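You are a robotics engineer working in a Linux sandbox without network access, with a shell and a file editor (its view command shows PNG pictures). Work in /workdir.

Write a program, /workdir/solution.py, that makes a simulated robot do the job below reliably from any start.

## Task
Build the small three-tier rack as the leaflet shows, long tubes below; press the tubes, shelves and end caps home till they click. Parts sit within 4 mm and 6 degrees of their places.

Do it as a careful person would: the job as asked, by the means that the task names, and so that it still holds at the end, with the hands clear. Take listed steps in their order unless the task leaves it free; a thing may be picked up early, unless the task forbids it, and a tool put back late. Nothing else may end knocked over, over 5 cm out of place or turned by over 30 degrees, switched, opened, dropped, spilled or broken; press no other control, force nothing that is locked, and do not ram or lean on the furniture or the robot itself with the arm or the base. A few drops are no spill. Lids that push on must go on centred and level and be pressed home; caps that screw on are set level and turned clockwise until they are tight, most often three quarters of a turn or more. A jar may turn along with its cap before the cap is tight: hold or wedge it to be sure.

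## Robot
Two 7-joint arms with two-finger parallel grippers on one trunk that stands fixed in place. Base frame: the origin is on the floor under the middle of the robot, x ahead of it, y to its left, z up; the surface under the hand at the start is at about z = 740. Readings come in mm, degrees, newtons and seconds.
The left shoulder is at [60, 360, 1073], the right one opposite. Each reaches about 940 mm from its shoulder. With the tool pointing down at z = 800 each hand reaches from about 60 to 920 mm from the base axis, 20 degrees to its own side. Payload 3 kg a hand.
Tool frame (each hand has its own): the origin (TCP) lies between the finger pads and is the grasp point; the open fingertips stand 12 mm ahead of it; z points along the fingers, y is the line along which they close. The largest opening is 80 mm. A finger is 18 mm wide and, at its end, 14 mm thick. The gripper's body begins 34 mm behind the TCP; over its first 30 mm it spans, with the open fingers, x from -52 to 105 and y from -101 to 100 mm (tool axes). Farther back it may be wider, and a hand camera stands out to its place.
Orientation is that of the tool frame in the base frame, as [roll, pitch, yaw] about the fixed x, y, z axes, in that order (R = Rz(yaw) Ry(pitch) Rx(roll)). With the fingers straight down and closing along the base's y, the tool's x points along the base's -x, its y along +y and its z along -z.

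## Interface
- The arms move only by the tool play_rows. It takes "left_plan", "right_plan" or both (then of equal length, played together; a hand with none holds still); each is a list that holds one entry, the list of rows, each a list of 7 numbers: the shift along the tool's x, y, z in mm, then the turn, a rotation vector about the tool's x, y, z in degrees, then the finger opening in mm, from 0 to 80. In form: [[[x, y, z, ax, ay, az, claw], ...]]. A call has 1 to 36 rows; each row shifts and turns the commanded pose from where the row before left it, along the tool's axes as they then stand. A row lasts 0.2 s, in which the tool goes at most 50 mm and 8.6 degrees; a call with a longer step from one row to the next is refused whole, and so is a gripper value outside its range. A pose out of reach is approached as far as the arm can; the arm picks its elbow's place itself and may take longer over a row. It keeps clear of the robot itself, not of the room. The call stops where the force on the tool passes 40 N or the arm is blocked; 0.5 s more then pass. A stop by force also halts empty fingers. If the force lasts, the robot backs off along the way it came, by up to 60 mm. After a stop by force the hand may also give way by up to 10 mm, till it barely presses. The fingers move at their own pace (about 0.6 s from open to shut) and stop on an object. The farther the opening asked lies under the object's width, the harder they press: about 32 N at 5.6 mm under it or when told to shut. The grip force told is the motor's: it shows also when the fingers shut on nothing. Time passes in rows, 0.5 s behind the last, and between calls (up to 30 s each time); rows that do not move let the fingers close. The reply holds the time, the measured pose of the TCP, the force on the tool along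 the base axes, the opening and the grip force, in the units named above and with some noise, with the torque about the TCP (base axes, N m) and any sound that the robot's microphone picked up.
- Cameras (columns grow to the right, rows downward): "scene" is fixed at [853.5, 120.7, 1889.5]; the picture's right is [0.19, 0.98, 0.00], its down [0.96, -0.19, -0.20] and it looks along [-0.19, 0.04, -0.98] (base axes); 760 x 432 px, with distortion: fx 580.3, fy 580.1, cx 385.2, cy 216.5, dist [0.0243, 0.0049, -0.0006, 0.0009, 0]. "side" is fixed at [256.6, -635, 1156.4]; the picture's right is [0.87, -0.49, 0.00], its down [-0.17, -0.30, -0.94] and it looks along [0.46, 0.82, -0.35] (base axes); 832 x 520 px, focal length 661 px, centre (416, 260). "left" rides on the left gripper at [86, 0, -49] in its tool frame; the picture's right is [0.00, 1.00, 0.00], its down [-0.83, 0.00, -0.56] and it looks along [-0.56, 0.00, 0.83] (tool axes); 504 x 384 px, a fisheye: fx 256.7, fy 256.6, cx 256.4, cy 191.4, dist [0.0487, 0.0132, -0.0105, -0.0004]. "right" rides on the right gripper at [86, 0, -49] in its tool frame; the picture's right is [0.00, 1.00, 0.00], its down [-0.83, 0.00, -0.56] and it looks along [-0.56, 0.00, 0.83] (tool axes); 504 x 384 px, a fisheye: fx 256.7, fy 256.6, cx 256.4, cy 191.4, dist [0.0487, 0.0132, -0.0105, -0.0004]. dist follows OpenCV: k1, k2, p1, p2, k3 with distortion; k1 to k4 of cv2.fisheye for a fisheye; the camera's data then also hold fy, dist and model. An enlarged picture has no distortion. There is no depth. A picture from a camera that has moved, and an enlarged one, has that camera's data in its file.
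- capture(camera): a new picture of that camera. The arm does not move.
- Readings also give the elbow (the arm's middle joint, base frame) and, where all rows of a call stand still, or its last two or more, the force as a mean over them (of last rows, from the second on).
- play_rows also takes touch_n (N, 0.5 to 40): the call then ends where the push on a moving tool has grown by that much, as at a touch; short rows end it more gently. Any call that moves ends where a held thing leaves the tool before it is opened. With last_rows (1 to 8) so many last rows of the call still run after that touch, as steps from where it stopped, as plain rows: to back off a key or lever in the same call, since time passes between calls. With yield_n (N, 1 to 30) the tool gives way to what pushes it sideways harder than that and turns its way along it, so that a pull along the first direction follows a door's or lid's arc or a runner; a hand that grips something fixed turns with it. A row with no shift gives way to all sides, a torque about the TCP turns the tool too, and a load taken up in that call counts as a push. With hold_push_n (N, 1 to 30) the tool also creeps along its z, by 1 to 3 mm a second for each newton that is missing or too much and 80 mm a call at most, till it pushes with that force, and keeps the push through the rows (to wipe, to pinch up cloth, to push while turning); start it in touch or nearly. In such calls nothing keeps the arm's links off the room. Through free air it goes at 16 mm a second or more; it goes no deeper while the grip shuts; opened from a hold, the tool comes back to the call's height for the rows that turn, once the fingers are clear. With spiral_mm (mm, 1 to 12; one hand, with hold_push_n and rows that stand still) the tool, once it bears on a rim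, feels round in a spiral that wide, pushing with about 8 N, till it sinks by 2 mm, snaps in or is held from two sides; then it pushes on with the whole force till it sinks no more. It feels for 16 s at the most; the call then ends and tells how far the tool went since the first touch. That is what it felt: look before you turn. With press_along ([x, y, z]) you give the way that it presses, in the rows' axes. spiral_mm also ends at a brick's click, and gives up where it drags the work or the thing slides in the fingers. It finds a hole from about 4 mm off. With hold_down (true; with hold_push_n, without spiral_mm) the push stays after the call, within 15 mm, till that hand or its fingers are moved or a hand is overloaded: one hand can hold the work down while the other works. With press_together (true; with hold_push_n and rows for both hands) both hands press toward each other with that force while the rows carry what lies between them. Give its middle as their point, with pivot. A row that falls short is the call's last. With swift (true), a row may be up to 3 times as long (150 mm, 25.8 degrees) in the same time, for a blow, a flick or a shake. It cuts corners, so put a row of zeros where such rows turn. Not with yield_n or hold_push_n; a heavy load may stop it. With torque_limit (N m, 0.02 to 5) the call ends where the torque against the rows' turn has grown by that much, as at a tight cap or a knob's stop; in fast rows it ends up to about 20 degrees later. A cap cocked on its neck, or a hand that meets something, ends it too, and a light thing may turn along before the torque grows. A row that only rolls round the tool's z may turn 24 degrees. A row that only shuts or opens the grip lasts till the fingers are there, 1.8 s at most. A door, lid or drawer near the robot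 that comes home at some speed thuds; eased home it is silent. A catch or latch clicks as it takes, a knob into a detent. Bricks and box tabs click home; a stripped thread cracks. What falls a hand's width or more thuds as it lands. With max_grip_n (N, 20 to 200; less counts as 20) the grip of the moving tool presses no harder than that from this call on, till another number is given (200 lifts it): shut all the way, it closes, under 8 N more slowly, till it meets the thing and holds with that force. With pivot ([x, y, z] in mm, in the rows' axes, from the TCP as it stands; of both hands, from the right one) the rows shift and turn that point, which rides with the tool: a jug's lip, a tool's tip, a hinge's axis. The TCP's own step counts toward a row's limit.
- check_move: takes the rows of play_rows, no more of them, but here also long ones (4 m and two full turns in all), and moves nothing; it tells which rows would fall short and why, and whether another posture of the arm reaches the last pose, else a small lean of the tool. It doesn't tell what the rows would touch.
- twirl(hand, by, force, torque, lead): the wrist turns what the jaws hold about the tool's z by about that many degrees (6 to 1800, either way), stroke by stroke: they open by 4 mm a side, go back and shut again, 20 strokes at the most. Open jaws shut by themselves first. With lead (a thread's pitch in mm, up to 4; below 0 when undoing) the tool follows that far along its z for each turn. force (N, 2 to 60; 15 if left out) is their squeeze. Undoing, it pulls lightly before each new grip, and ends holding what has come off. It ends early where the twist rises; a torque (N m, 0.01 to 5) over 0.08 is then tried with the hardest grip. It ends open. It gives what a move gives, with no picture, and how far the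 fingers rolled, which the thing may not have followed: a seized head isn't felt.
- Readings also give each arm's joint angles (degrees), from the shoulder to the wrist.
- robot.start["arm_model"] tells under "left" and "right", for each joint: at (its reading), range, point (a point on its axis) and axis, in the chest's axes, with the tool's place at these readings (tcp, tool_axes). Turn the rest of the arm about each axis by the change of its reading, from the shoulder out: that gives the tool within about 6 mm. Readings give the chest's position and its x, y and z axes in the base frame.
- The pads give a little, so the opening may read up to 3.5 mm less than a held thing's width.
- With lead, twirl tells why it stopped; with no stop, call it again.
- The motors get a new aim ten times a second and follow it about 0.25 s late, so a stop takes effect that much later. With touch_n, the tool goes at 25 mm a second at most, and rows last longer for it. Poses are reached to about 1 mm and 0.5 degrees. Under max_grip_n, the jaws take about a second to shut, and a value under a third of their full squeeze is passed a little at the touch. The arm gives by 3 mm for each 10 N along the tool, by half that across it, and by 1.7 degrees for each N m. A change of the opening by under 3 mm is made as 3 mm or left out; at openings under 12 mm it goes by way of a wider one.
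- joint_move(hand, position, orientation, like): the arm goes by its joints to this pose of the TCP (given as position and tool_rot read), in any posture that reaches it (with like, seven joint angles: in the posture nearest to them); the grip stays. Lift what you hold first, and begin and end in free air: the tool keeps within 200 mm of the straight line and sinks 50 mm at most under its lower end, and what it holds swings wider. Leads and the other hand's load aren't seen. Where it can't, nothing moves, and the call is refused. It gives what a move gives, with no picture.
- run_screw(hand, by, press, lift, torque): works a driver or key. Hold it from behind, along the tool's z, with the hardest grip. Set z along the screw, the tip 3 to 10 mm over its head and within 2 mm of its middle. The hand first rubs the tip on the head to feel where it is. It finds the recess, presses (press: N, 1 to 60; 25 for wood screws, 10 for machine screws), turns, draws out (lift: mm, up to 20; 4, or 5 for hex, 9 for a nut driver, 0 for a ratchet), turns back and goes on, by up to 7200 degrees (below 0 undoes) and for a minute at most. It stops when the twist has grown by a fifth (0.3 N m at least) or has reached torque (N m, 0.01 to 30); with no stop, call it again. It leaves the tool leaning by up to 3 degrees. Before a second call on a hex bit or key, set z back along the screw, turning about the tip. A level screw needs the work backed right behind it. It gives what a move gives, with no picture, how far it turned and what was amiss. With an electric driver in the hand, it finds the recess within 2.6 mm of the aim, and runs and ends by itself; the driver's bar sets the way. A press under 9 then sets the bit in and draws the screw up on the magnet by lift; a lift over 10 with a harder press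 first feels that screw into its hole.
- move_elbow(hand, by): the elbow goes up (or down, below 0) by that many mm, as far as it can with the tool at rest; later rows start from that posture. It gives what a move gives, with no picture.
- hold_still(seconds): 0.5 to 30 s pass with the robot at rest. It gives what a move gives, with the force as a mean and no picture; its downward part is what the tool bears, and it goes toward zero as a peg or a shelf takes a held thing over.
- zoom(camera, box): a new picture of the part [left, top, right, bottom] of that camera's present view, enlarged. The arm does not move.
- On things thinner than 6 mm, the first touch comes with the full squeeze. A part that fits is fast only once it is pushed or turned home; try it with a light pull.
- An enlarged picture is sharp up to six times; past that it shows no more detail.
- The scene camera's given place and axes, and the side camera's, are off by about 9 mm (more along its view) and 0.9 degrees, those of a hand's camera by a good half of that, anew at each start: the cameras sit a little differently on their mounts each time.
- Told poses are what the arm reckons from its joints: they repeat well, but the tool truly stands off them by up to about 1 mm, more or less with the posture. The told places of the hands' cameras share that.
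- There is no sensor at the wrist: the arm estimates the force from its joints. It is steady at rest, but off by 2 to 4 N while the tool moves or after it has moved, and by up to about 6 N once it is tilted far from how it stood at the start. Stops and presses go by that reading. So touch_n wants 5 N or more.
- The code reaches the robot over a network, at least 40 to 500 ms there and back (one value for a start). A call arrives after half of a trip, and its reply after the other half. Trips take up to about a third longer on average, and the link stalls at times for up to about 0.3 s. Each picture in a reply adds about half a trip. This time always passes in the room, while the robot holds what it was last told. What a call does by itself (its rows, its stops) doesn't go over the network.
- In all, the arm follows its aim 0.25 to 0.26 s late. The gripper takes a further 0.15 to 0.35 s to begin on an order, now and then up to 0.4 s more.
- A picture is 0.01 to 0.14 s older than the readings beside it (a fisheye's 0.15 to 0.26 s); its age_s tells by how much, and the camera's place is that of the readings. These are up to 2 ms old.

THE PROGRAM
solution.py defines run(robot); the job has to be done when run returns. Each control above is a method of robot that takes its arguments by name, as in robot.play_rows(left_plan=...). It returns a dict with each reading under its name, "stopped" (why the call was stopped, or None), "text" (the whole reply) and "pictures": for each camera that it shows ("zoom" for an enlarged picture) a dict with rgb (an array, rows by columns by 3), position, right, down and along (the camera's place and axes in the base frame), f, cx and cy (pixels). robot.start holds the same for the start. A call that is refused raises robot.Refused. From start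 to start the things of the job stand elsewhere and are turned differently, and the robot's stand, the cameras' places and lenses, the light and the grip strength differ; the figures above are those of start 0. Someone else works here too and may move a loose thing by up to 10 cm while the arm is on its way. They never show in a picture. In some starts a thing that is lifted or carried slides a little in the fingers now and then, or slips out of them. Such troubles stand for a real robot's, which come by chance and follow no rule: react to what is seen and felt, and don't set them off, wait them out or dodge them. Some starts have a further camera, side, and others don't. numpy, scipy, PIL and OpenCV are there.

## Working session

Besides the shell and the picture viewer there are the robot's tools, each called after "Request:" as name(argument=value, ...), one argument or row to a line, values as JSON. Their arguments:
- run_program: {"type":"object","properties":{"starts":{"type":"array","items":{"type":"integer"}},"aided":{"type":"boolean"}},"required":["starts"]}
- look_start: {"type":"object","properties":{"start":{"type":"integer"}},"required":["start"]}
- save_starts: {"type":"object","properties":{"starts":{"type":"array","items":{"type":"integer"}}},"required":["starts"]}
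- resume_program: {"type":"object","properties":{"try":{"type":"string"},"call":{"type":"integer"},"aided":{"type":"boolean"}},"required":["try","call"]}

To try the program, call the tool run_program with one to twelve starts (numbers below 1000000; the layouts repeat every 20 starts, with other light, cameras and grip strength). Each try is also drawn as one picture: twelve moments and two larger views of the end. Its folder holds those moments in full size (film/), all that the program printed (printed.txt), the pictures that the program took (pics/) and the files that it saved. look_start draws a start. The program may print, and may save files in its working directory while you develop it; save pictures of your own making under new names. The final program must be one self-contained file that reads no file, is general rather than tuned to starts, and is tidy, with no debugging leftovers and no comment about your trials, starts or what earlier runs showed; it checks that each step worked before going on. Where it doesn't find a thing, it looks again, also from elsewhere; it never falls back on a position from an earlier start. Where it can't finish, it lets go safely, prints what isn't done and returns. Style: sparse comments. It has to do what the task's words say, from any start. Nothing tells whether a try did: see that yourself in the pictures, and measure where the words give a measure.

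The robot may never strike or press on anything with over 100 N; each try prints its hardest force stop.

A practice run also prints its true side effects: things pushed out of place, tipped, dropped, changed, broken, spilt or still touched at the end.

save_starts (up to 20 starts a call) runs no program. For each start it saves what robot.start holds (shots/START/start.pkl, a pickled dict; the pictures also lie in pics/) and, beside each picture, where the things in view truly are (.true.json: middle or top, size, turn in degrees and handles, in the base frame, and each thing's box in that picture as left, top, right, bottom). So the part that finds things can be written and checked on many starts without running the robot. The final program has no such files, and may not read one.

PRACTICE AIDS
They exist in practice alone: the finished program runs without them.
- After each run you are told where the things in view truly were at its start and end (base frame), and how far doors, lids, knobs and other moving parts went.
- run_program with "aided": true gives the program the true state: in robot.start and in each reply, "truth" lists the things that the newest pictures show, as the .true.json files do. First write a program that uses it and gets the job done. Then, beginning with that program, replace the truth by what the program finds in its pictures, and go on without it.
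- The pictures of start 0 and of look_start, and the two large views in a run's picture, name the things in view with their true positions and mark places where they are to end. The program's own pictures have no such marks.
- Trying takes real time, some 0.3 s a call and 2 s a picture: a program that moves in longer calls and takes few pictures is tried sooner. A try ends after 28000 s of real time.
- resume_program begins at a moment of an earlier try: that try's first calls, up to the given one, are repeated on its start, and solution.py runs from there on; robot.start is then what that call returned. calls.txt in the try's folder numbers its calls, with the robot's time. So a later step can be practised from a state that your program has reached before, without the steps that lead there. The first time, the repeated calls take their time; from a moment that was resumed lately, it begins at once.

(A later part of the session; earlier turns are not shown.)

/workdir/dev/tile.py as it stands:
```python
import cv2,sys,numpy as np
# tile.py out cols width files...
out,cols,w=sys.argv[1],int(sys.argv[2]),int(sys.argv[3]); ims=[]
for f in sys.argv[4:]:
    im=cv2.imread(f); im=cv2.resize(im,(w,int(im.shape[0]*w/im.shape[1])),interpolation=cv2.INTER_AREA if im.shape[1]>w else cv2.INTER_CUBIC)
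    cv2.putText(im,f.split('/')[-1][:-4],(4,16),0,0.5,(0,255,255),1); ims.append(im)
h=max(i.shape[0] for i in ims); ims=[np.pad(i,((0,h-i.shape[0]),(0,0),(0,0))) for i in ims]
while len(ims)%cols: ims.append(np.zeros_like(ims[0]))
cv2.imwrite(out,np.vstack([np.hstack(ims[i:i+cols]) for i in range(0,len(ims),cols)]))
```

Request:
run_program(
  starts=[56,53],
  aided=true,
)

```text
start 56: the program ran to its end; ended at 1090 s after 639 calls; force stops 0; side effects: none; picture: runs/027_start56/film.png
truly, at the start (base frame, mm): black rack shelf middle [666.0, 102.0, 759.0], turned -90.0 degrees; stiff side panel middle [513.0, -69.0, 766.0], turned 122.0 degrees; stiff side panel middle [814.0, -278.0, 766.0], turned 177.0 degrees; stiff side panel middle [510.0, -328.0, 766.0], turned -73.0 degrees; stiff side panel middle [530.0, 70.0, 766.0], turned -120.0 degrees; long rack tube middle [668.0, -133.0, 807.0], turned -89.0 degrees; long rack tube middle [668.0, -181.0, 807.0], turned -89.0 degrees; long rack tube middle [669.0, -229.0, 807.0], turned -89.0 degrees; long rack tube middle [669.0, -277.0, 807.0], turned -89.0 degrees; blue rack shelf middle [634.0, 424.0, 759.0], turned -85.0 degrees; short rack tube middle [620.0, -134.0, 790.0], turned -89.0 degrees; short rack tube middle [620.0, -182.0, 790.0], turned -89.0 degrees; short rack tube middle [621.0, -230.0, 790.0], turned -89.0 degrees; short rack tube middle [621.0, -278.0, 790.0], turned -89.0 degrees; red rack shelf middle [462.0, 429.0, 759.0], turned -98.0 degrees; end cap middle [477.0, 221.0, 750.0], turned 141.0 degrees
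truly, at the end (base frame, mm): black rack shelf middle [510.0, 46.0, 759.0], turned -121.0 degrees; stiff side panel middle [456.0, -43.0, 804.0], turned 59.0 degrees; stiff side panel middle [563.0, 137.0, 939.0], turned 59.0 degrees; stiff side panel middle [456.0, -44.0, 939.0], turned -120.0 degrees; stiff side panel middle [563.0, 137.0, 804.0], turned -121.0 degrees; long rack tube middle [608.0, 110.0, 827.0], turned -101.0 degrees; long rack tube middle [519.0, 163.0, 827.0], turned -90.0 degrees; long rack tube middle [501.0, -70.0, 827.0], turned -101.0 degrees; long rack tube middle [412.0, -18.0, 827.0], turned -51.0 degrees; blue rack shelf middle [510.0, 46.0, 894.0], turned -121.0 degrees; short rack tube middle [608.0, 110.0, 944.0], turned -101.0 degrees; short rack tube middle [519.0, 163.0, 944.0], turned -91.0 degrees; short rack tube middle [501.0, -70.0, 944.0], turned -112.0 degrees; short rack tube middle [412.0, -17.0, 944.0], turned -51.0 degrees; red rack shelf middle [510.0, 46.0, 994.0], turned -121.0 degrees; end cap middle [641.0, 220.0, 750.0], turned 171.0 degrees
Trouble: the blue shelf isn't where it was
Trouble: the end cap isn't where it was
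Trouble: the end cap isn't where it was
Trouble: the end cap isn't where it was
Trouble: no way to take a end cap
Trouble: no way to take a end cap
Trouble: no way to take a end cap
Trouble: no way to take a end cap
Stopped: too many troubles. Not fitted: end cap

start 53: the program ran to its end; ended at 502 s after 314 calls; force stops 0; side effects: sr long1 is still touched; picture: runs/027_start53/film.png
truly, at the start (base frame, mm): black rack shelf middle [666.0, 203.0, 759.0], turned -100.0 degrees; stiff side panel middle [519.0, 10.0, 766.0], turned 179.0 degrees; stiff side panel middle [420.0, -131.0, 766.0], turned 153.0 degrees; stiff side panel middle [533.0, -92.0, 766.0], turned 85.0 degrees; stiff side panel middle [432.0, -279.0, 766.0], turned 65.0 degrees; long rack tube middle [707.0, -82.0, 807.0], turned -88.0 degrees; long rack tube middle [709.0, -130.0, 807.0], turned -88.0 degrees; long rack tube middle [711.0, -178.0, 807.0], turned -88.0 degrees; long rack tube middle [712.0, -226.0, 807.0], turned -88.0 degrees; blue rack shelf middle [735.0, 476.0, 759.0], turned 161.0 degrees; short rack tube middle [659.0, -84.0, 790.0], turned -88.0 degrees; short rack tube middle [661.0, -132.0, 790.0], turned -88.0 degrees; short rack tube middle [663.0, -180.0, 790.0], turned -88.0 degrees; short rack tube middle [664.0, -228.0, 790.0], turned -88.0 degrees; red rack shelf middle [456.0, 476.0, 759.0], turned -102.0 degrees; end cap middle [532.0, 171.0, 750.0], turned -34.0 degrees
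truly, at the end (base frame, mm): black rack shelf middle [474.0, -44.0, 759.0], turned -90.0 degrees; stiff side panel middle [580.0, 520.0, 766.0], turned -15.0 degrees; stiff side panel middle [480.0, 261.0, 766.0], turned -90.0 degrees; stiff side panel middle [641.0, 382.0, 766.0], turned 74.0 degrees; stiff side panel middle [432.0, -279.0, 766.0], turned 65.0 degrees; long rack tube middle [525.0, 62.0, 827.0], turned -100.0 degrees; long rack tube middle [386.0, -391.0, 1081.0], turned -143.0 degrees; long rack tube middle [711.0, -178.0, 807.0], turned -88.0 degrees; long rack tube middle [712.0, -226.0, 807.0], turned -88.0 degrees; blue rack shelf middle [735.0, 476.0, 759.0], turned 161.0 degrees; short rack tube middle [659.0, -84.0, 790.0], turned -88.0 degrees; short rack tube middle [661.0, -132.0, 790.0], turned -88.0 degrees; short rack tube middle [663.0, -180.0, 790.0], turned -88.0 degrees; short rack tube middle [664.0, -228.0, 790.0], turned -88.0 degrees; red rack shelf middle [456.0, 476.0, 759.0], turned -102.0 degrees; end cap middle [532.0, 171.0, 750.0], turned -34.0 degrees
Trouble: the end cap isn't where it was
Trouble: the end cap isn't where it was
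Trouble: the long tube won't go onto its seat
Trouble: the long tube won't go onto its seat
Trouble: the long tube won't go onto its seat
Trouble: the long tube won't go onto its seat
Stopped: too many troubles. Not fitted: long tube, long tube, long tube, side panel, side panel, blue shelf, short tube, short tube, short tube, short tube, side panel, side panel, red shelf, end cap, end cap, end cap, end cap
```

```bash
cd /workdir; grep -vE "pic o|large|panel \[|\] cap \[|tubes|mount|straight|WORLD" runs/027_start56/log.txt | cut -c1-170 | sed 's/  */ /g' | head -150
```

```text
[106|98] site [505. 45.] 60.0 6.95 1.55
[106|102] site [505. 45.] 30.0 7.8 0.86
[106|106] site [505. 0.] 60.0 7.85 1.25
[106|107] PICK side panel right [512.13 -69.87] 0.0 31.65 0.0
[140|117] seen side panel 0.9 [513.52 -68.8 740.06] 121.87 [1.39 1.07 0.14]
[149|123] held side panel 0.7 [-0.17 0.02 -0.42 0.15 0. 0.27]
[152|125] .. right [ 461.6 -239.6 786.3] [-1.47 -0. -1.54 0.05 0.2 0.1 ] [1.7 0.8 2.1] 2.4 stopped in row 9 (right hand): the force on the tool changed by as mu
[155|127] PICK side panel left [530.16 69.46] 0.54 -30.2 0.0
[167|131] seen side panel 0.76 [529.86 70.25 739.99] 59.63 [-0.31 0.8 0.02]
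[180|141] held side panel 0.64 [-0.36 0.26 0.25 -0.03 -0.1 -0.11]
[185|144] ASIDE end cap [470.89 -1.17] [ 740. -340.] 0.0
[185|144] PICK end cap right [470.89 -1.17] 2.61 40.0 0.0
[190|145] .. left [ 389.1 388.4 1127.8] [ 0.9 -1.6 2.2 -0.1 -0.6 -0.2] [ 0.2 0.2 -0.4] 30.4 
[194|147] .. right [469. -3.2 832.3] [ 2.76 -0.34 2.28 0.2 0.5 -0.3 ] [1.7 1. 0.6] 42.4 
[195|148] seen end cap 0.39 [472.48 0.45 740.05] 0.0 [1.59 1.62 0.03]
[207|156] held end cap 0.34 [ 1.62 0.07 -1.24 -0.03 -1.41 0. ]
[210|158] .. right [ 742.1 -340.8 755.1] [-0.52 -0.37 -2.5 -0.03 -0.11 -0.21] [2. 0.5 3.3] 22.8 stopped in row 9 (right hand): the force on the tool changed by as m
[212|160] PICK black shelf left [665.12 102.01] 0.02 -0.33 0.0
[220|163] .. left [664. 206.2 852.3] [ 1.72 -0.82 1.66 -0.1 0.6 -0.13] [-1.5 0.9 -0.2] 13.5 
[221|165] seen black shelf 0.85 [665.34 102.2 739.94] 89.69 [ 0.22 0.19 -0.12]
[232|172] held black shelf 0.74 [-0.34 -0.09 0.32 -0.27 -0.13 -0.12]
[238|177] ASIDE end cap [475.71 220.01] [640. 220.] 0.0
[238|177] PICK end cap left [475.71 220.01] 1.0 -50.0 0.0
[241|179] seen end cap 0.54 [475.95 220.68 740.11] -0.0 [0.24 0.67 0.09]
[251|186] held end cap 0.34 [ 0.86 -0.38 -0.47 0.31 -2.13 0. ]
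[254|188] .. left [641.7 220. 755.8] [-0.41 0.22 -1.93 -0.4 -0.34 0.21] [-0.5 0.9 -0.9] 22.6 stopped in row 9 (left hand): the force on the tool changed by as muc
[256|190] ASIDE end cap [406.84 111.35] [ 620. -360.] 0.0
[256|190] PICK end cap right [406.84 111.35] 5.87 -30.0 0.0
[267|195] seen end cap 0.39 [408.18 111.54 740. ] 0.0 [ 1.33 0.19 -0.01]
[280|206] held end cap 0.31 [ 1.06 0.45 -1.33 -0.11 -1.63 0. ]
[283|208] .. right [ 620.3 -361.5 754.5] [ 0.25 0.22 -2.57 0.08 -0.13 0.3 ] [2.4 1.8 2.1] 22.8 stopped in row 9 (right hand): the force on the tool changed by as m
[286|210] PICK long tube right [ 667.64 -133.9 ] 0.53 50.38 0.0
[294|214] seen long tube 0.62 [ 668.42 -132.71 745.05] 90.38 [0.78 1.19 0.05]
[303|220] held long tube 0.71 [-0.35 -0.04 -0.01 -0.35 0.66 0. ]
[303|220] rack 0.84 [504.61 43.61 740.21] 59.52 [-0.7 -1.2 0.21]
[303|220] align [0.77 0.21 0.17] [ 0.64 -1.39 -22.82]
[307|222] short 0.22 [-0.6 0.6 1.7] [-0.18 0. -0.18]
[309|225] .. right [604.7 108.5 874.3] [ -0.29 -0.49 -11.4 -0. -0.2 -0. ] [-0.2 1.6 1.9] 9.0 stopped in row 9 (right hand): the force on the tool changed by
[309|225] press True 0.12 [-0.2 1.6 1.9]
[312|226] DONE long tube 17
[312|228] PICK long tube right [ 667.95 -181.9 ] 2.16 50.38 0.0
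[317|231] seen long tube 0.54 [ 669.05 -180.84 745.02] 90.38 [1.1 1.05 0.02]
[328|238] held long tube 0.75 [-0.33 -0.37 -0.1 0.2 0.49 -0. ]
[328|238] rack 0.85 [505.71 43.66 740.15] 59.54 [1.11 0.05 0.15]
[328|238] align [0.01 0.63 0.24] [ 0.59 1.83 -23.9 ]
[331|240] short -0.2 [2. 1. 3.5] [-0.1 0.32 0. ]
[334|243] .. right [514.9 162.4 873.5] [ -0.55 -0.29 -12.1 -0.1 0. 0. ] [3.1 0. 2.1] 9.2 stopped in row 9 (right hand): the force on the tool changed by as
[334|243] press True 0.4 [3.1 0. 2.1]
[336|244] DONE long tube 16
[336|244] PICK long tube right [ 668.27 -229.89] 0.12 50.38 0.0
[341|247] seen long tube 0.56 [ 669.79 -228.75 745.04] 90.38 [1.51 1.14 0.05]
[351|254] held long tube 0.69 [-0.28 -0.22 -0.18 -0.13 0.59 0. ]
[351|255] rack 0.88 [505.49 43.52 740.28] 59.16 [-0.23 -0.14 0.28]
[351|255] align [0.25 0.57 0.52] [ -0.78 0.79 -22.88]
[355|257] .. right [497.1 -72. 874.7] [-0.57 -0.07 0.02 0. -0. -0. ] [2.3 0.9 2.4] 9.2 stopped in row 7 (right hand): the force on the tool changed by as much 
[355|257] short -0.02 [2.3 0.9 2.4] [-0.29 0.32 0.13]
[357|258] .. right [498.1 -71.7 873.5] [ -0.92 -0.44 -11.8 0. -0.2 0. ] [1.4 1.2 2.4] 9.2 stopped in row 7 (right hand): the force on the tool changed by as
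[357|258] press True 0.28 [1.4 1.2 2.4]
[360|260] DONE long tube 15
[360|260] PICK long tube right [ 668.59 -277.89] 0.0 10.38 0.0
[362|261] .. right [ 670. -277.1 918.6] [-1.53 0.53 -1.98 0.1 -0. -0.22] [1.8 0.4 1.9] 30.1 
[364|262] seen long tube 0.66 [ 670.38 -276.96 744.95] 90.38 [ 1.78 0.94 -0.04]
[376|271] held long tube 0.82 [ 0.08 -0.12 -0.75 0.15 0.53 -0. ]
[376|271] rack 0.9 [506.61 43.41 740.03] 59.24 [ 1.13 -0.11 0.03]
[376|271] align [ 0.5 0.24 -0.06] [ 2.31 1.03 -23.75]
[379|273] short 0.45 [2.3 0.3 1.9] [-0.03 0.23 0. ]
[382|275] .. right [409.4 -19.1 873.5] [ -0.87 -0.38 -11.7 -0.1 -0.2 0. ] [2.6 1.1 2. ] 9.2 stopped in row 7 (right hand): the force on the tool changed by as
[382|275] press True 0.65 [2.6 1.1 2. ]
[384|276] DONE long tube 14
[384|276] PICK side panel right [ 461.27 -239.7 ] 2.88 14.9 0.0
[388|279] seen side panel 0.78 [ 461.1 -240.04 740.05] 104.68 [-0.17 -0.34 0.05]
[398|286] held side panel 0.64 [ 0.01 0.35 -0.24 -0.19 -0.15 0.15]
[398|286] rack 0.77 [508.07 44.37 740.2 ] 59.4 [1.46 0.96 0.2 ]
[398|286] align [-0.35 -0.29 -0.07] [ 1.27 0.94 -120.44]
[406|292] short 0.04 [2.3 0.3 1.7] [-0.05 0.29 -0.06]
[409|294] DONE side panel 13
[409|294] PICK side panel left [779.33 480.1 ] 3.02 90.24 0.0
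[419|299] seen side panel 0.73 [779.42 479.78 739.85] 179.89 [ 0.09 -0.32 -0.15]
[432|308] held side panel 0.74 [ 0.37 -0.22 0.3 0.72 0. -0.03]
[432|308] rack 0.85 [506.58 44.32 739.96] 59.59 [-1.48 -0.05 -0.04]
[432|308] align [ 0.11 0.72 -0.47] [ -1.12 1.52 -119.71]
[440|314] short -0.19 [-0.9 -0.5 0.4] [ 0.09 -0.16 0.25]
[444|316] DONE side panel 12
[444|316] PICK blue shelf left [633.63 423.43] 0.22 5.24 0.0
[448|319] seen blue shelf 0.12 [639.47 431.22 740.02] 98.85 [ 5.84 7.79 -0.07]
[448|319] TROUBLE the blue shelf isn't where it was
[484|341] rack 0.71 [506.16 43.99 739.99] 59.41 [-0.43 -0.33 -0.01]
[484|348] PICK blue shelf left [720.25 458.84] 0.21 -5.07 0.0
[499|353] .. left [708.9 353.5 851.8] [ 1.99 -0.93 2.39 0.3 0.4 -0.17] [-0.6 0.6 -1.6] 13.3 
[500|355] seen blue shelf 0.91 [720.27 459.62 740.23] 85.04 [0.02 0.78 0.16]
[515|366] held blue shelf 0.85 [ 0.06 -0.46 0.22 0.26 -0.04 -0.31]
[515|366] rack 0.86 [506.63 44.34 739.99] 59.72 [ 0.47 0.35 -0.01]
[515|366] align [-0.14 0.16 -0.07] [ 1.9 1.47 -21.85]
[518|369] short 0.25 [-1. 0.8 0.1] [-0.08 -0.09 0.2 ]
[518|370] held blue shelf 0.83 [ 0.01 -0.03 -0.04 0.03 -0. -0.03]
[518|370] level 0.3 1.74
[529|378] .. left [507.2 43.9 911.4] [ -0.72 0.03 -16.4 -0. -0.3 -0.3 ] [-0.1 1.6 0.6] 0.0 stopped in row 15 (left hand): the force on the tool changed by 
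[529|378] pressed True 0.4 [-0.1 1.6 0.6]
[530|379] DONE blue shelf 11
[530|380] PICK short tube right [ 619.55 -134.07] 0.52 50.35 0.0
[539|384] seen short tube 0.58 [ 620.29 -133.39 745.02] 90.35 [0.74 0.68 0.03]
[549|392] held short tube 0.64 [-0.13 -0.28 -0.38 -0.05 0.4 0. ]
[549|392] rack 0.74 [508.32 44.57 875.34] 59.26 [1.69 0.23 0.34]
[549|392] align [0.65 0.23 0.49] [ 2.86 -0.16 -23.07]
[552|395] short 0.37 [2.3 0.6 2.4] [-0.13 0.38 0.1 ]
[555|400] .. right [607.5 109.7 973.5] [ -1.38 0.52 -12. 0.2 -0.4 -0. ] [2.5 1.9 1.9] 9.2 stopped in row 9 (right hand): the force on the tool changed by as
[555|400] press True 0.87 [2.5 1.9 1.9]
[557|402] DONE short tube 10
[557|403] PICK short tube right [ 619.85 -182.07] 2.13 50.35 0.0
[563|407] seen short tube 0.78 [ 620.75 -181.45 745.01] 90.35 [0.9 0.61 0.02]
[576|416] held short tube 0.73 [-0.3 -0.33 -0.16 0.22 0.55 -0. ]
[576|416] rack 0.81 [508.65 44.55 875.29] 59.17 [ 0.33 -0.02 0.29]
[576|416] align [0.31 0.72 0.28] [ 0.3 0.73 -23.07]
[579|419] short 0.47 [3. 1.4 2.8] [-0.19 0.39 -0.04]
[581|423] .. right [518.5 163.6 973.7] [ -0.39 0.07 -11.2 -0.1 -0.2 0. ] [ 1.6 -1. 20.8] 9.0 {'heard': 'snap'} 
[581|423] press True 0.17 [ 1.6 -1. 20.8]
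[584|425] .. right [ 518. 162.2 1008.2] [ 0.22 -0.18 10.34 -0. 0. 0.4 ] [2.5 0.3 0.5] 30.0 
[584|425] DONE short tube 9
[584|426] PICK short tube right [ 620.14 -230.07] 0.12 50.35 0.0
[589|429] seen short tube 0.75 [ 622.05 -229.32 745.05] 90.35 [1.91 0.75 0.05]
[599|436] held short tube 0.84 [-0.12 -0.44 0.29 0.02 0.76 -0. ]
[599|436] rack 0.76 [509.84 45.95 875.31] 58.95 [1.2 1.4 0.31]
[599|436] align [0.4 0.66 0.2 ] [ 0.62 2.36 -23.02]
[602|439] short 0.12 [2.8 0.7 2.9] [-0.09 0.42 -0.02]
[605|442] .. right [502.1 -69.8 974.7] [ -0.45 -0.47 -11.5 -0. -0.2 0. ] [1.9 0.1 2.6] 9.0 stopped in row 8 (right hand): the force on the tool changed by as
[605|442] press True 0.12 [1.9 0.1 2.6]
[607|444] DONE short tube 8
[607|444] PICK short tube right [ 620.44 -278.07] 0.0 10.35 0.0
[612|447] seen short tube 0.68 [ 623.12 -278. 745.01] 90.35 [2.68 0.07 0.01]
[623|456] held short tube 0.75 [-1.01 -0.34 0.23 0.22 0.16 0. ]
[623|456] rack 0.83 [510.2 46.08 875.27] 58.91 [0.36 0.13 0.27]
[623|456] align [-0.01 0.42 0.04] [ -1.15 -0.07 -22.88]
[626|459] short 0.08 [2.9 1.7 3.2] [-0.39 0.53 0.09]
[629|463] .. right [410.7 -16.7 973.8] [ -0.41 -0.19 -11.5 -0.1 -0.2 0. ] [2.5 1.7 4.2] 9.2 stopped in row 9 (right hand): the force on the tool changed by as
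[629|463] press True 0.08 [2.5 1.7 4.2]
[631|465] DONE short tube 7
[631|465] PICK side panel right [ 509.43 -328.68] 1.57 16.44 0.0
[636|468] seen side panel 0.74 [ 510.29 -327.38 740.14] 106.49 [0.86 1.3 0.17]
[647|477] held side panel 0.71 [-0.1 -0.02 -0.1 0.16 0.1 0.05]
[647|477] rack 0.74 [509.59 45.84 875.26] 59.03 [-0.61 -0.24 0.26]
[647|477] align [ 0.4 -0.04 -0.29] [ -0.34 0.25 -84.87]
[654|483] short -0.83 [2.9 0.8 2.5] [-0.08 0.64 -0.05]
[658|485] DONE side panel 6
[658|485] PICK side panel right [ 813.88 -278.99] 3.61 86.62 0.0
[662|487] .. right [ 815.5 -277.2 872.4] [-1.89 -1.51 -1.53 0.1 -0.1 -0.38] [4. 2.5 2.9] 30.4 
[663|489] seen side panel 0.74 [ 814.59 -277.16 740.1 ] 176.38 [0.7 1.83 0.16]
[675|498] held side panel 0.72 [-0.41 0.1 0.16 0.18 0.07 0.15]
[675|498] rack 0.8 [508.85 46.09 875.09] 59.12 [-0.75 0.25 0.09]
[675|498] align [ 0.37 0.08 -0.39] [ -1.25 -0.11 -84.88]
[682|508] short -1.42 [3.6 0.8 3.4] [-0.27 0.46 -0.21]
```

View /workdir/runs/027_start56/film.png

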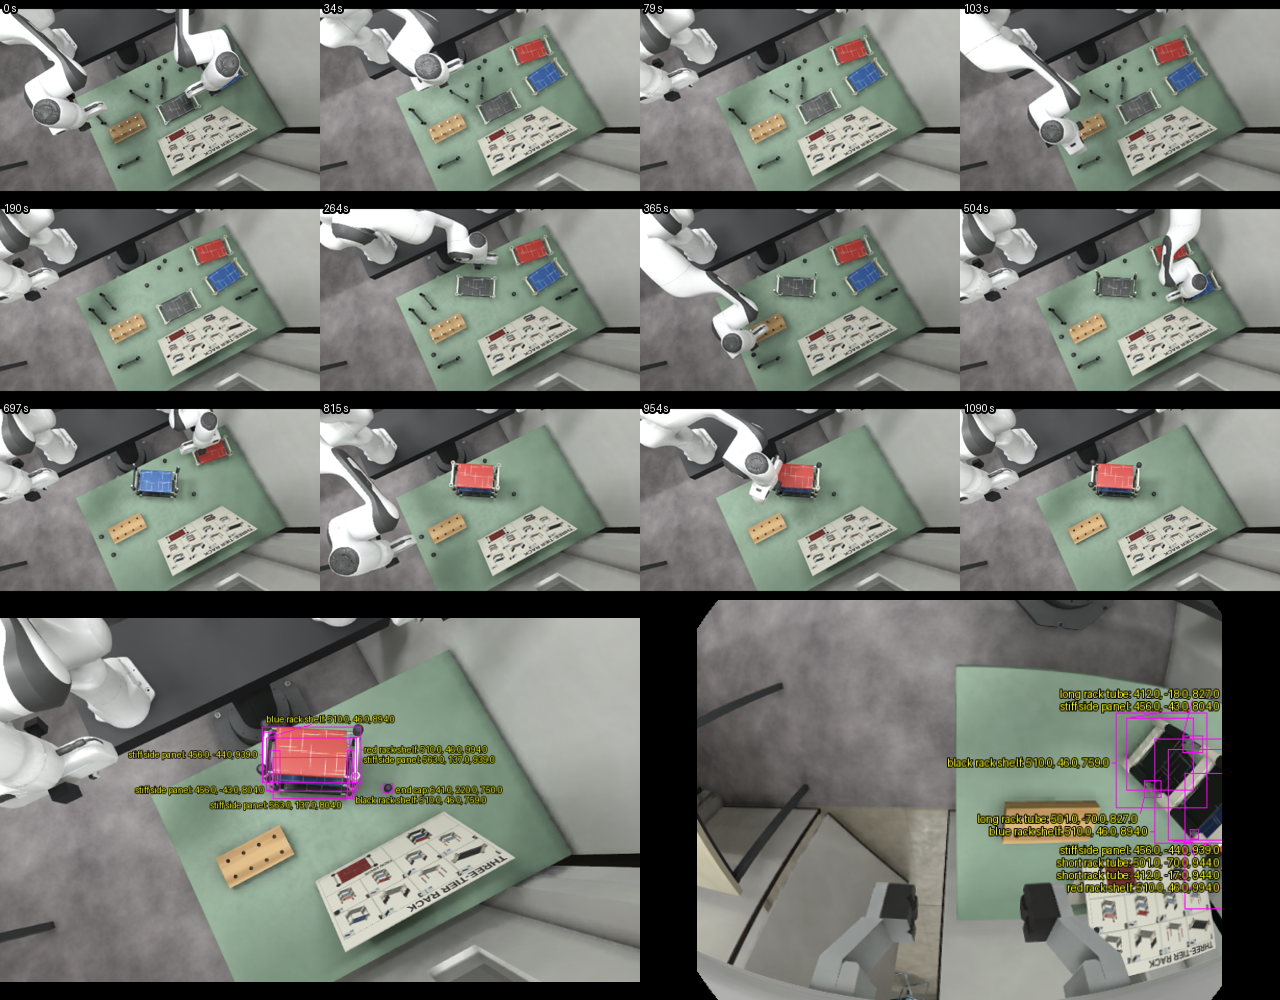

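```bash
cd /workdir; F='pic o|large|panel \[|\] cap \[|tubes|mount|straight| \.\. '; grep -vE "$F" runs/027_start56/log.txt | cut -c1-200 | sed 's/  */ /g' | awk -F'[[|]' '$2>686' | head -60; echo; grep -vE "$F" runs/027_start53/log.txt | cut -c1-150 | sed 's/  */ /g' | grep -v WORLD| head -72
```

```text
[699|516] seen red shelf 0.89 [461.47 429.12 740.31] 81.61 [0. 0.29 0.24]
[712|527] held red shelf 0.87 [ 0.25 -0.18 -0.06 0.34 -0.15 -0.22]
[712|528] rack 0.77 [507.95 46.24 874.98] 59.33 [-0.9 0.15 -0.02]
[712|528] align [-0.25 0.25 0.09] [ 0.45 -0.19 -23.27]
[716|531] short 0.17 [-1.8 0.8 -1.2] [-0.05 -0.39 0.15]
[716|532] held red shelf 0.83 [-0.3 -0.06 0.06 -0.01 0.02 -0.03]
[716|532] level 0.27 1.8
[726|543] pressed True 0.6 [0.4 1.9 0.7]
[727|544] DONE red shelf 4
[727|545] PICK end cap right [ 740.03 -341.29] 0.49 0.0 0.0
[736|550] seen end cap 0.37 [ 741.7 -340.14 740.08] -0.0 [1.67 1.15 0.08]
[736|550] TROUBLE the end cap isn't where it was
[775|572] rack 0.89 [508.16 45.69 975.25] 59.41 [ 0.21 -0.56 0.25]
[775|575] WORLD o072 [('tube ', 645, -207), ('end c', 740, -341), ('end c', 385, 161), ('end c', 641, 219), ('end c', 621, -361)]
[775|576] PICK end cap right [ 740.05 -341.47] 0.49 0.0 0.0
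[784|581] seen end cap 0.37 [ 741.58 -340.28 740.07] -0.0 [1.54 1.19 0.07]
[784|581] TROUBLE the end cap isn't where it was
[823|601] rack 0.89 [508.21 46.18 975.23] 59.39 [0.05 0.49 0.23]
[823|605] WORLD o075 [('tube ', 645, -207), ('end c', 740, -342), ('end c', 385, 161), ('end c', 641, 219), ('end c', 620, -361)]
[823|606] PICK end cap right [ 740.05 -341.53] 0.49 0.0 0.0
[834|610] seen end cap 0.33 [ 742.46 -339.6 740.07] -0.0 [2.4 1.93 0.07]
[834|610] TROUBLE the end cap isn't where it was
[872|631] rack 0.89 [507.97 45.91 975.15] 59.39 [-0.23 -0.27 0.15]
[872|635] WORLD o078 [('tube ', 645, -207), ('end c', 740, -341), ('end c', 385, 161), ('end c', 641, 219), ('end c', 620, -360)]
[872|636] PICK end cap right [ 740. -341.46] 0.49 0.0 0.0
[882|640] seen end cap 0.41 [ 741.34 -340.29 740.02] 0.0 [ 1.35 1.17 -0.02]
[894|647] held end cap 0.43 [ 0.5 -0.35 -1. 0.03 0.03 0. ]
[894|647] rack 0.74 [510.07 46.05 975.62] 59.02 [2.09 0.14 0.62]
[894|647] align [ 0.07 -0.17 0.18] [ 1.89 1.08 -31.14]
[897|650] short 0.94 [ 1.1 -0.9 2.4] [ 0.11 0.19 -0.04]
[899|654] press True 1.34 [ 1.3 -0.7 1.3]
[901|655] DONE end cap 3
[901|656] PICK end cap left [384.68 160.99] 0.57 -30.0 0.0
[911|661] seen end cap 0.48 [384.91 161.7 740.04] 0.0 [0.23 0.72 0.03]
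[922|668] held end cap 0.43 [ 0.49 -0.33 -0.56 0.1 -0.97 0. ]
[922|668] rack 0.68 [508.07 46.32 975.29] 59.29 [-2. 0.27 0.29]
[922|668] align [-0.58 -0.79 -0.09] [ -1.96 0.77 -30.38]
[925|671] short 0.48 [-0.5 0.6 1.4] [ 0. -0.14 0.18]
[927|675] press True 0.78 [-0.5 0.1 0.7]
[929|677] DONE end cap 2
[929|677] PICK end cap right [ 620.28 -360.41] 0.72 50.0 0.0
[937|681] seen end cap 0.45 [ 621.41 -359.43 739.98] 0.0 [ 1.13 0.98 -0.01]
[948|688] held end cap 0.43 [ 0.93 -0.4 -0.84 -0.05 -0.36 -0. ]
[948|688] rack 0.71 [510.73 46.68 975.09] 58.99 [2.66 0.36 0.09]
[948|688] align [ 0.3 -0.05 0.51] [ 2.05 1.4 -30.64]
[952|691] short 0.74 [1. 0.7 5.4] [-0.27 0.36 -0.04]
[954|695] press True 1.14 [2.5 1.2 2.7]
[956|697] DONE end cap 1
[956|697] TROUBLE no way to take a end cap
[993|719] rack 0.88 [508.96 46.04 975.07] 59.45 [-1.77 -0.64 0.07]
[993|723] WORLD o089 [('tube ', 645, -207), ('end c', 641, 219)]
[993|723] TROUBLE no way to take a end cap
[1037|745] rack 0.89 [509.01 46.09 975.1 ] 59.44 [0.06 0.05 0.1 ]
[1037|749] WORLD o091 [('tube ', 645, -207), ('end c', 641, 219)]
[1037|749] TROUBLE no way to take a end cap
[1082|773] rack 0.82 [509.05 46.09 975.12] 59.49 [0.04 0. 0.12]
[1082|776] WORLD o093 [('tube ', 644, -207), ('end c', 641, 219)]
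[1082|776] TROUBLE no way to take a end cap

[91|87] site [475. -45.] 90.0 9.33 1.15
[91|92] site [520. 75.] 45.0 9.43 1.54
[91|98] site [490. 15.] 75.0 9.99 1.55
[91|98] PICK side panel left [ 418.41 -133.24] 2.32 -116.06 0.0
[128|110] seen side panel 0.54 [ 419.49 -131.85 739.85] 153.6 [ 1.07 1.39 -0.12]
[140|119] held side panel 0.39 [-0.07 -0.6 0.38 -0.8 0.79 -0.18]
[146|122] PICK side panel left [531.28 -93.07] 4.95 -6.2 0.0
[150|124] seen side panel 0.61 [531.77 -93.31 739.8 ] 84.71 [ 0.48 -0.23 -0.16]
[161|131] held side panel 0.69 [-0.19 -0.48 1.78 -0.01 -0.03 -0.3 ]
[166|135] PICK side panel left [516.92 8.48] 0.53 -90.57 0.0
[172|138] seen side panel 0.57 [517.67 9.77 739.79] -0.3 [ 0.76 1.29 -0.16]
[186|148] held side panel 0.46 [ 0.41 -0.1 0.96 -0.03 1.07 -0.16]
[192|152] ASIDE end cap [449.21 44.56] [560. 320.] 0.0
[192|152] PICK end cap left [449.21 44.56] 5.85 -40.0 0.0
[200|156] seen end cap 0.5 [449.58 46.09 739.99] 0.0 [ 0.37 1.54 -0.04]
[213|165] held end cap 0.22 [-0.25 0.04 0.73 0.09 0.08 0. ]
[218|168] PICK black shelf right [663.19 200.73] 0.67 -9.96 0.0
[228|172] seen black shelf 0.81 [665.61 203.57 739.59] 79.8 [ 2.42 2.84 -0.44]
[238|180] held black shelf 0.86 [-0.02 0.33 -0. 0.29 -0.33 0.16]
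[244|184] ASIDE end cap [505.24 119.51] [660. 240.] 0.0
[244|184] PICK end cap left [505.24 119.51] 0.39 -90.0 0.0
[252|188] seen end cap 0.38 [505.92 120.75 740.04] 0.0 [0.68 1.24 0.02]
[252|188] TROUBLE the end cap isn't where it was
[285|209] rack 0.64 [473.78 -43.36 740.06] 90.1 [-0.82 1.25 0.06]
[285|218] ASIDE end cap [505.35 119.6 ] [660. 240.] 0.0
[285|218] PICK end cap left [505.35 119.6 ] 0.32 -90.0 0.0
[304|226] seen end cap 0.32 [505.97 120.62 740.03] 0.0 [0.62 1.02 0.02]
[304|226] TROUBLE the end cap isn't where it was
[343|247] rack 0.66 [473.92 -43.07 740.06] 90.13 [0.13 0.29 0.06]
[343|255] ASIDE end cap [505.22 119.45] [660. 240.] 0.0
[343|255] PICK end cap left [505.22 119.45] 0.32 -90.0 0.0
[359|261] seen end cap 0.41 [506.11 120.83 740.04] 0.0 [0.89 1.38 0.02]
[368|268] held end cap 0.22 [ 0.92 -0.49 0.1 0.05 -0.34 -0. ]
[373|272] PICK long tube right [706.18 -82.41] 0.33 51.87 0.0
[384|276] seen long tube 0.59 [706.53 -81.72 745. ] 91.87 [0.35 0.69 0. ]
[393|283] held long tube 0.81 [-0.89 0.48 0.2 0.18 -0.01 0. ]
[393|283] rack 0.9 [474.12 -42.25 740. ] 90.12 [ 0.2 0.82 -0. ]
[393|283] align [-0.12 -0.17 -0.05] [ -0.64 -0.21 -23.2 ]
[396|285] short -0.5 [ 0.3 -1.3 3.2] [0.13 0.29 0.02]
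[398|286] press True -0.1 [ 0. -2.1 2.5]
[401|288] DONE long tube 17
[401|289] PICK long tube right [ 707.75 -130.38] 0.37 51.87 0.0
[406|291] seen long tube 0.56 [ 708.41 -129.54 744.99] 91.87 [ 0.66 0.85 -0.01]
[416|298] held long tube 0.7 [-1.05 0.33 0.63 0.07 -2.02 0. ]
[416|298] rack 0.85 [473.34 -43.15 739.87] 90.24 [-0.78 -0.9 -0.13]
[416|298] align [-1.42 -1.45 -0.36] [ -4.44 -4.43 -22.02]
[417|299] held long tube 0.81 [-0.15 0.34 -0.17 0.08 -0.81 -0. ]
[417|299] rack 0.83 [473.3 -43. 739.89] 90.23 [-0.04 0.14 -0.11]
[417|299] align [-0.29 -0.44 0.15] [ -0.39 -0.98 -23.8 ]
[420|301] short 12.2 [-0.2 -2. 2.7] [0.04 0.26 0.08]
[423|304] held long tube 0.81 [ 0.19 -0. 0.05 -0.01 0.08 -0. ]
[423|304] rack 0.82 [473.25 -43.04 739.9 ] 90.23 [-0.05 -0.03 -0.1 ]
[423|304] align [-0.14 0.05 0.16] [ -0.03 0.08 -23.54]
[426|306] short 12.04 [-0.5 0.4 2. ] [-0.07 0.1 -0.09]
[429|309] held long tube 0.86 [-0.1 -0.13 -0.34 0.05 0.18 0. ]
[429|309] rack 0.82 [473.39 -43.04 740.02] 90.25 [ 0.14 -0. 0.02]
[429|309] align [ 0.51 0.13 -0.19] [ 0.43 0.92 -23.28]
[432|311] short 12.28 [ 1.4 -0.3 2.6] [-0.01 0.28 -0.1 ]
[432|312] TROUBLE the long tube won't go onto its seat
[436|315] rack 0.76 [473.35 -43.61 739.99] 90.18 [-0.04 -0.58 -0.01]
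[439|318] held long tube 0.85 [-0.03 0.04 0.34 -0.08 -0.33 -0. ]
[439|318] rack 0.83 [473.09 -43.27 739.89] 90.22 [-0.26 0.34 -0.11]
[439|318] align [-0.18 -0.36 -0.14] [ -0.62 -0.98 -22.05]
[442|320] short 12.05 [ 1.2 -1.5 1.5] [ 0.09 0.49 -0.11]
[445|323] held long tube 0.85 [ 0.36 -0.1 -0.33 0. 0.35 0. ]
[445|323] rack 0.81 [473.4 -43.11 739.97] 90.28 [ 0.31 0.16 -0.03]
[445|323] align [ 0.17 0.06 -0.01] [ 0.49 1.17 -23.69]
[448|325] short 12.39 [ 1.6 -1.7 1.8] [ 0.17 0.34 -0.14]
[451|328] held long tube 0.85 [-0.15 -0.21 0.07 -0.03 0.16 0. ]
[451|328] rack 0.84 [473.39 -43.3 739.9 ] 90.23 [-0.01 -0.2 -0.1 ]
[451|328] align [-0.19 -0.1 0.05] [ -1.36 -0.77 -22.51]
[453|330] short 12.31 [-1.1 -1.5 2.3] [ 0.21 -0.01 -0.01]
```

```bash
cd /workdir; ls runs/027_start53/o*.jpg | tail -40 | xargs -n1 basename | tr '\n' ' '; python3 dev/tile.py v/t.png 4 450 $(ls runs/027_start53/o*rack.jpg | sed -n '6p;8p') $(ls runs/027_start53/o*pick.jpg | sed -n '4p;7p') $(ls runs/027_start56/o*held.jpg | sed -n '3p;24p') runs/027_start56/o071_rack.jpg $(ls runs/027_start56/o*pick.jpg | tail -1)
```

```text
o020_held.jpg o021_pick.jpg o022_rack.jpg o024_pick.jpg o025_rack.jpg o027_pick.jpg o028_held.jpg o029_pick.jpg o030_held.jpg o031_rack.jpg o032_pick.jpg o033_held.jpg o034_rack.jpg o035_held.jpg o036_rack.jpg o037_held.jpg o038_rack.jpg o039_held.jpg o040_rack.jpg o041_rack.jpg o042_held.jpg o043_rack.jpg o044_held.jpg o045_rack.jpg o046_held.jpg o047_rack.jpg o048_rack.jpg o049_held.jpg o050_rack.jpg o051_held.jpg o052_rack.jpg o053_held.jpg o054_rack.jpg o055_rack.jpg o056_held.jpg o057_rack.jpg o058_held.jpg o059_rack.jpg o060_held.jpg o061_rack.jpg 
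```

View /workdir/v/t.png

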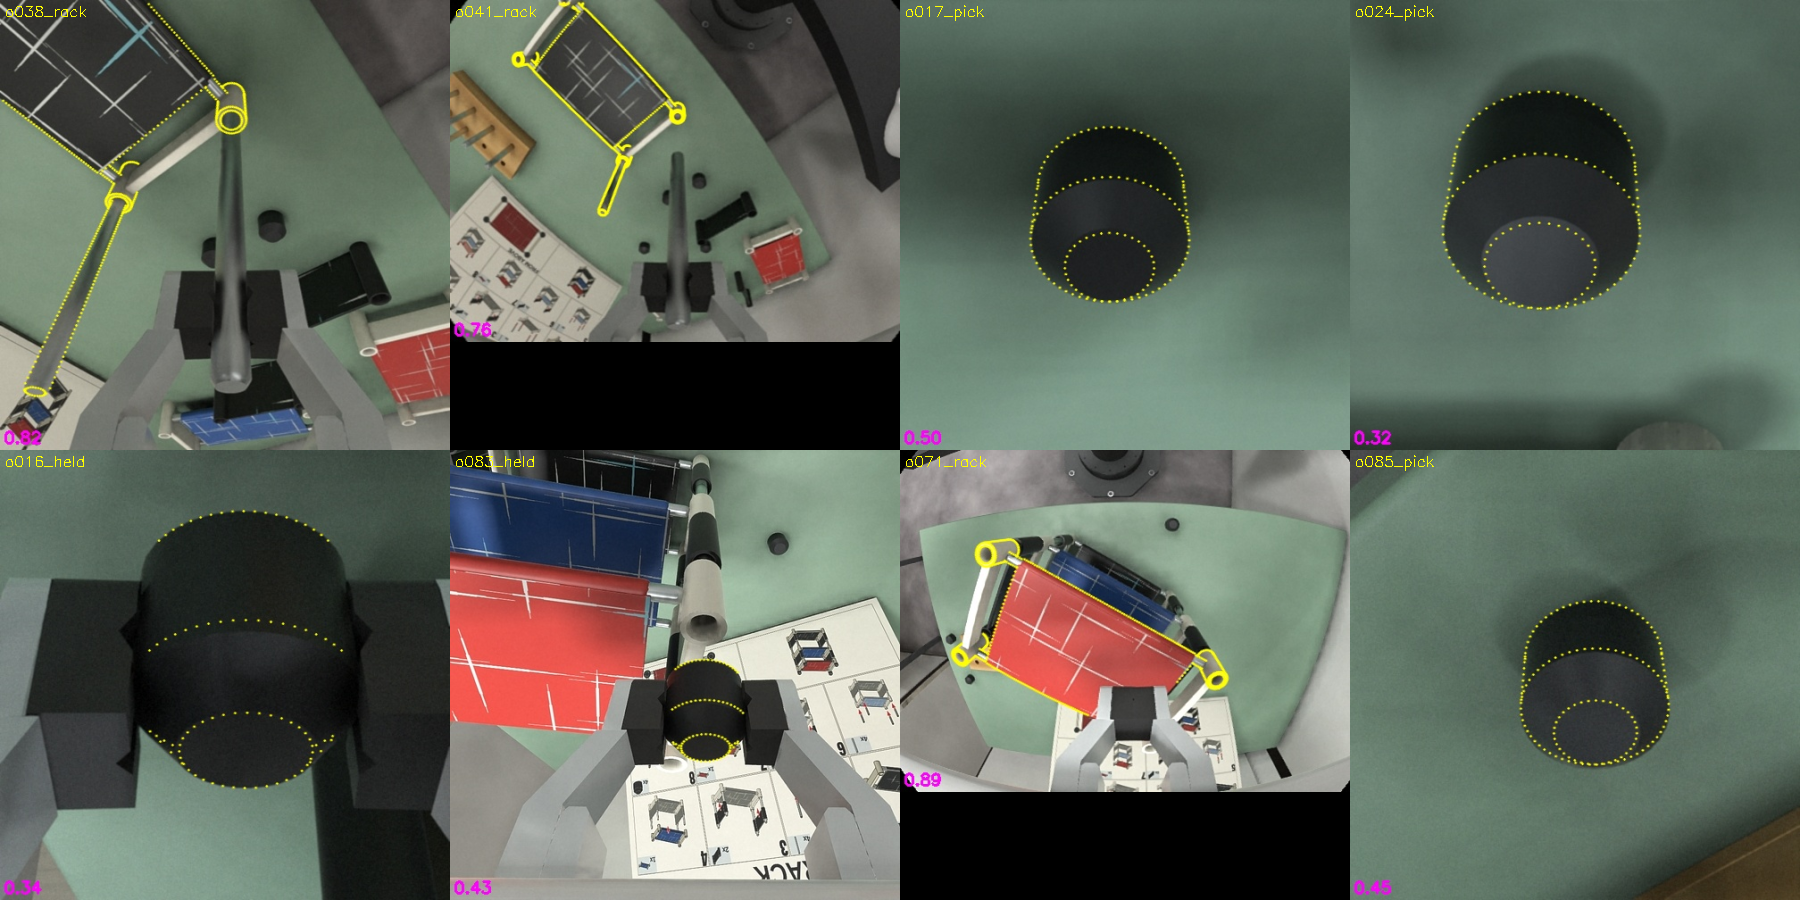

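```bash
cd /workdir; python3 - <<'E'
import cv2,numpy as np
ims=[cv2.imread(f'runs/027_start53/{n}.jpg') for n in ('o030_held','o033_held','o035_held','o046_held')]
print([i.shape for i in ims])
out=[]
for im in ims:
    h,w=im.shape[:2]; c=im[:, w//2-w//7:w//2+w//7]; out.append(cv2.resize(c,(int(c.shape[1]*1000/h),1000),interpolation=cv2.INTER_CUBIC))
cv2.imwrite('v/t.png',np.hstack(out))
E
```

```text
[(504, 504, 3), (504, 504, 3), (504, 504, 3), (504, 504, 3)]
```

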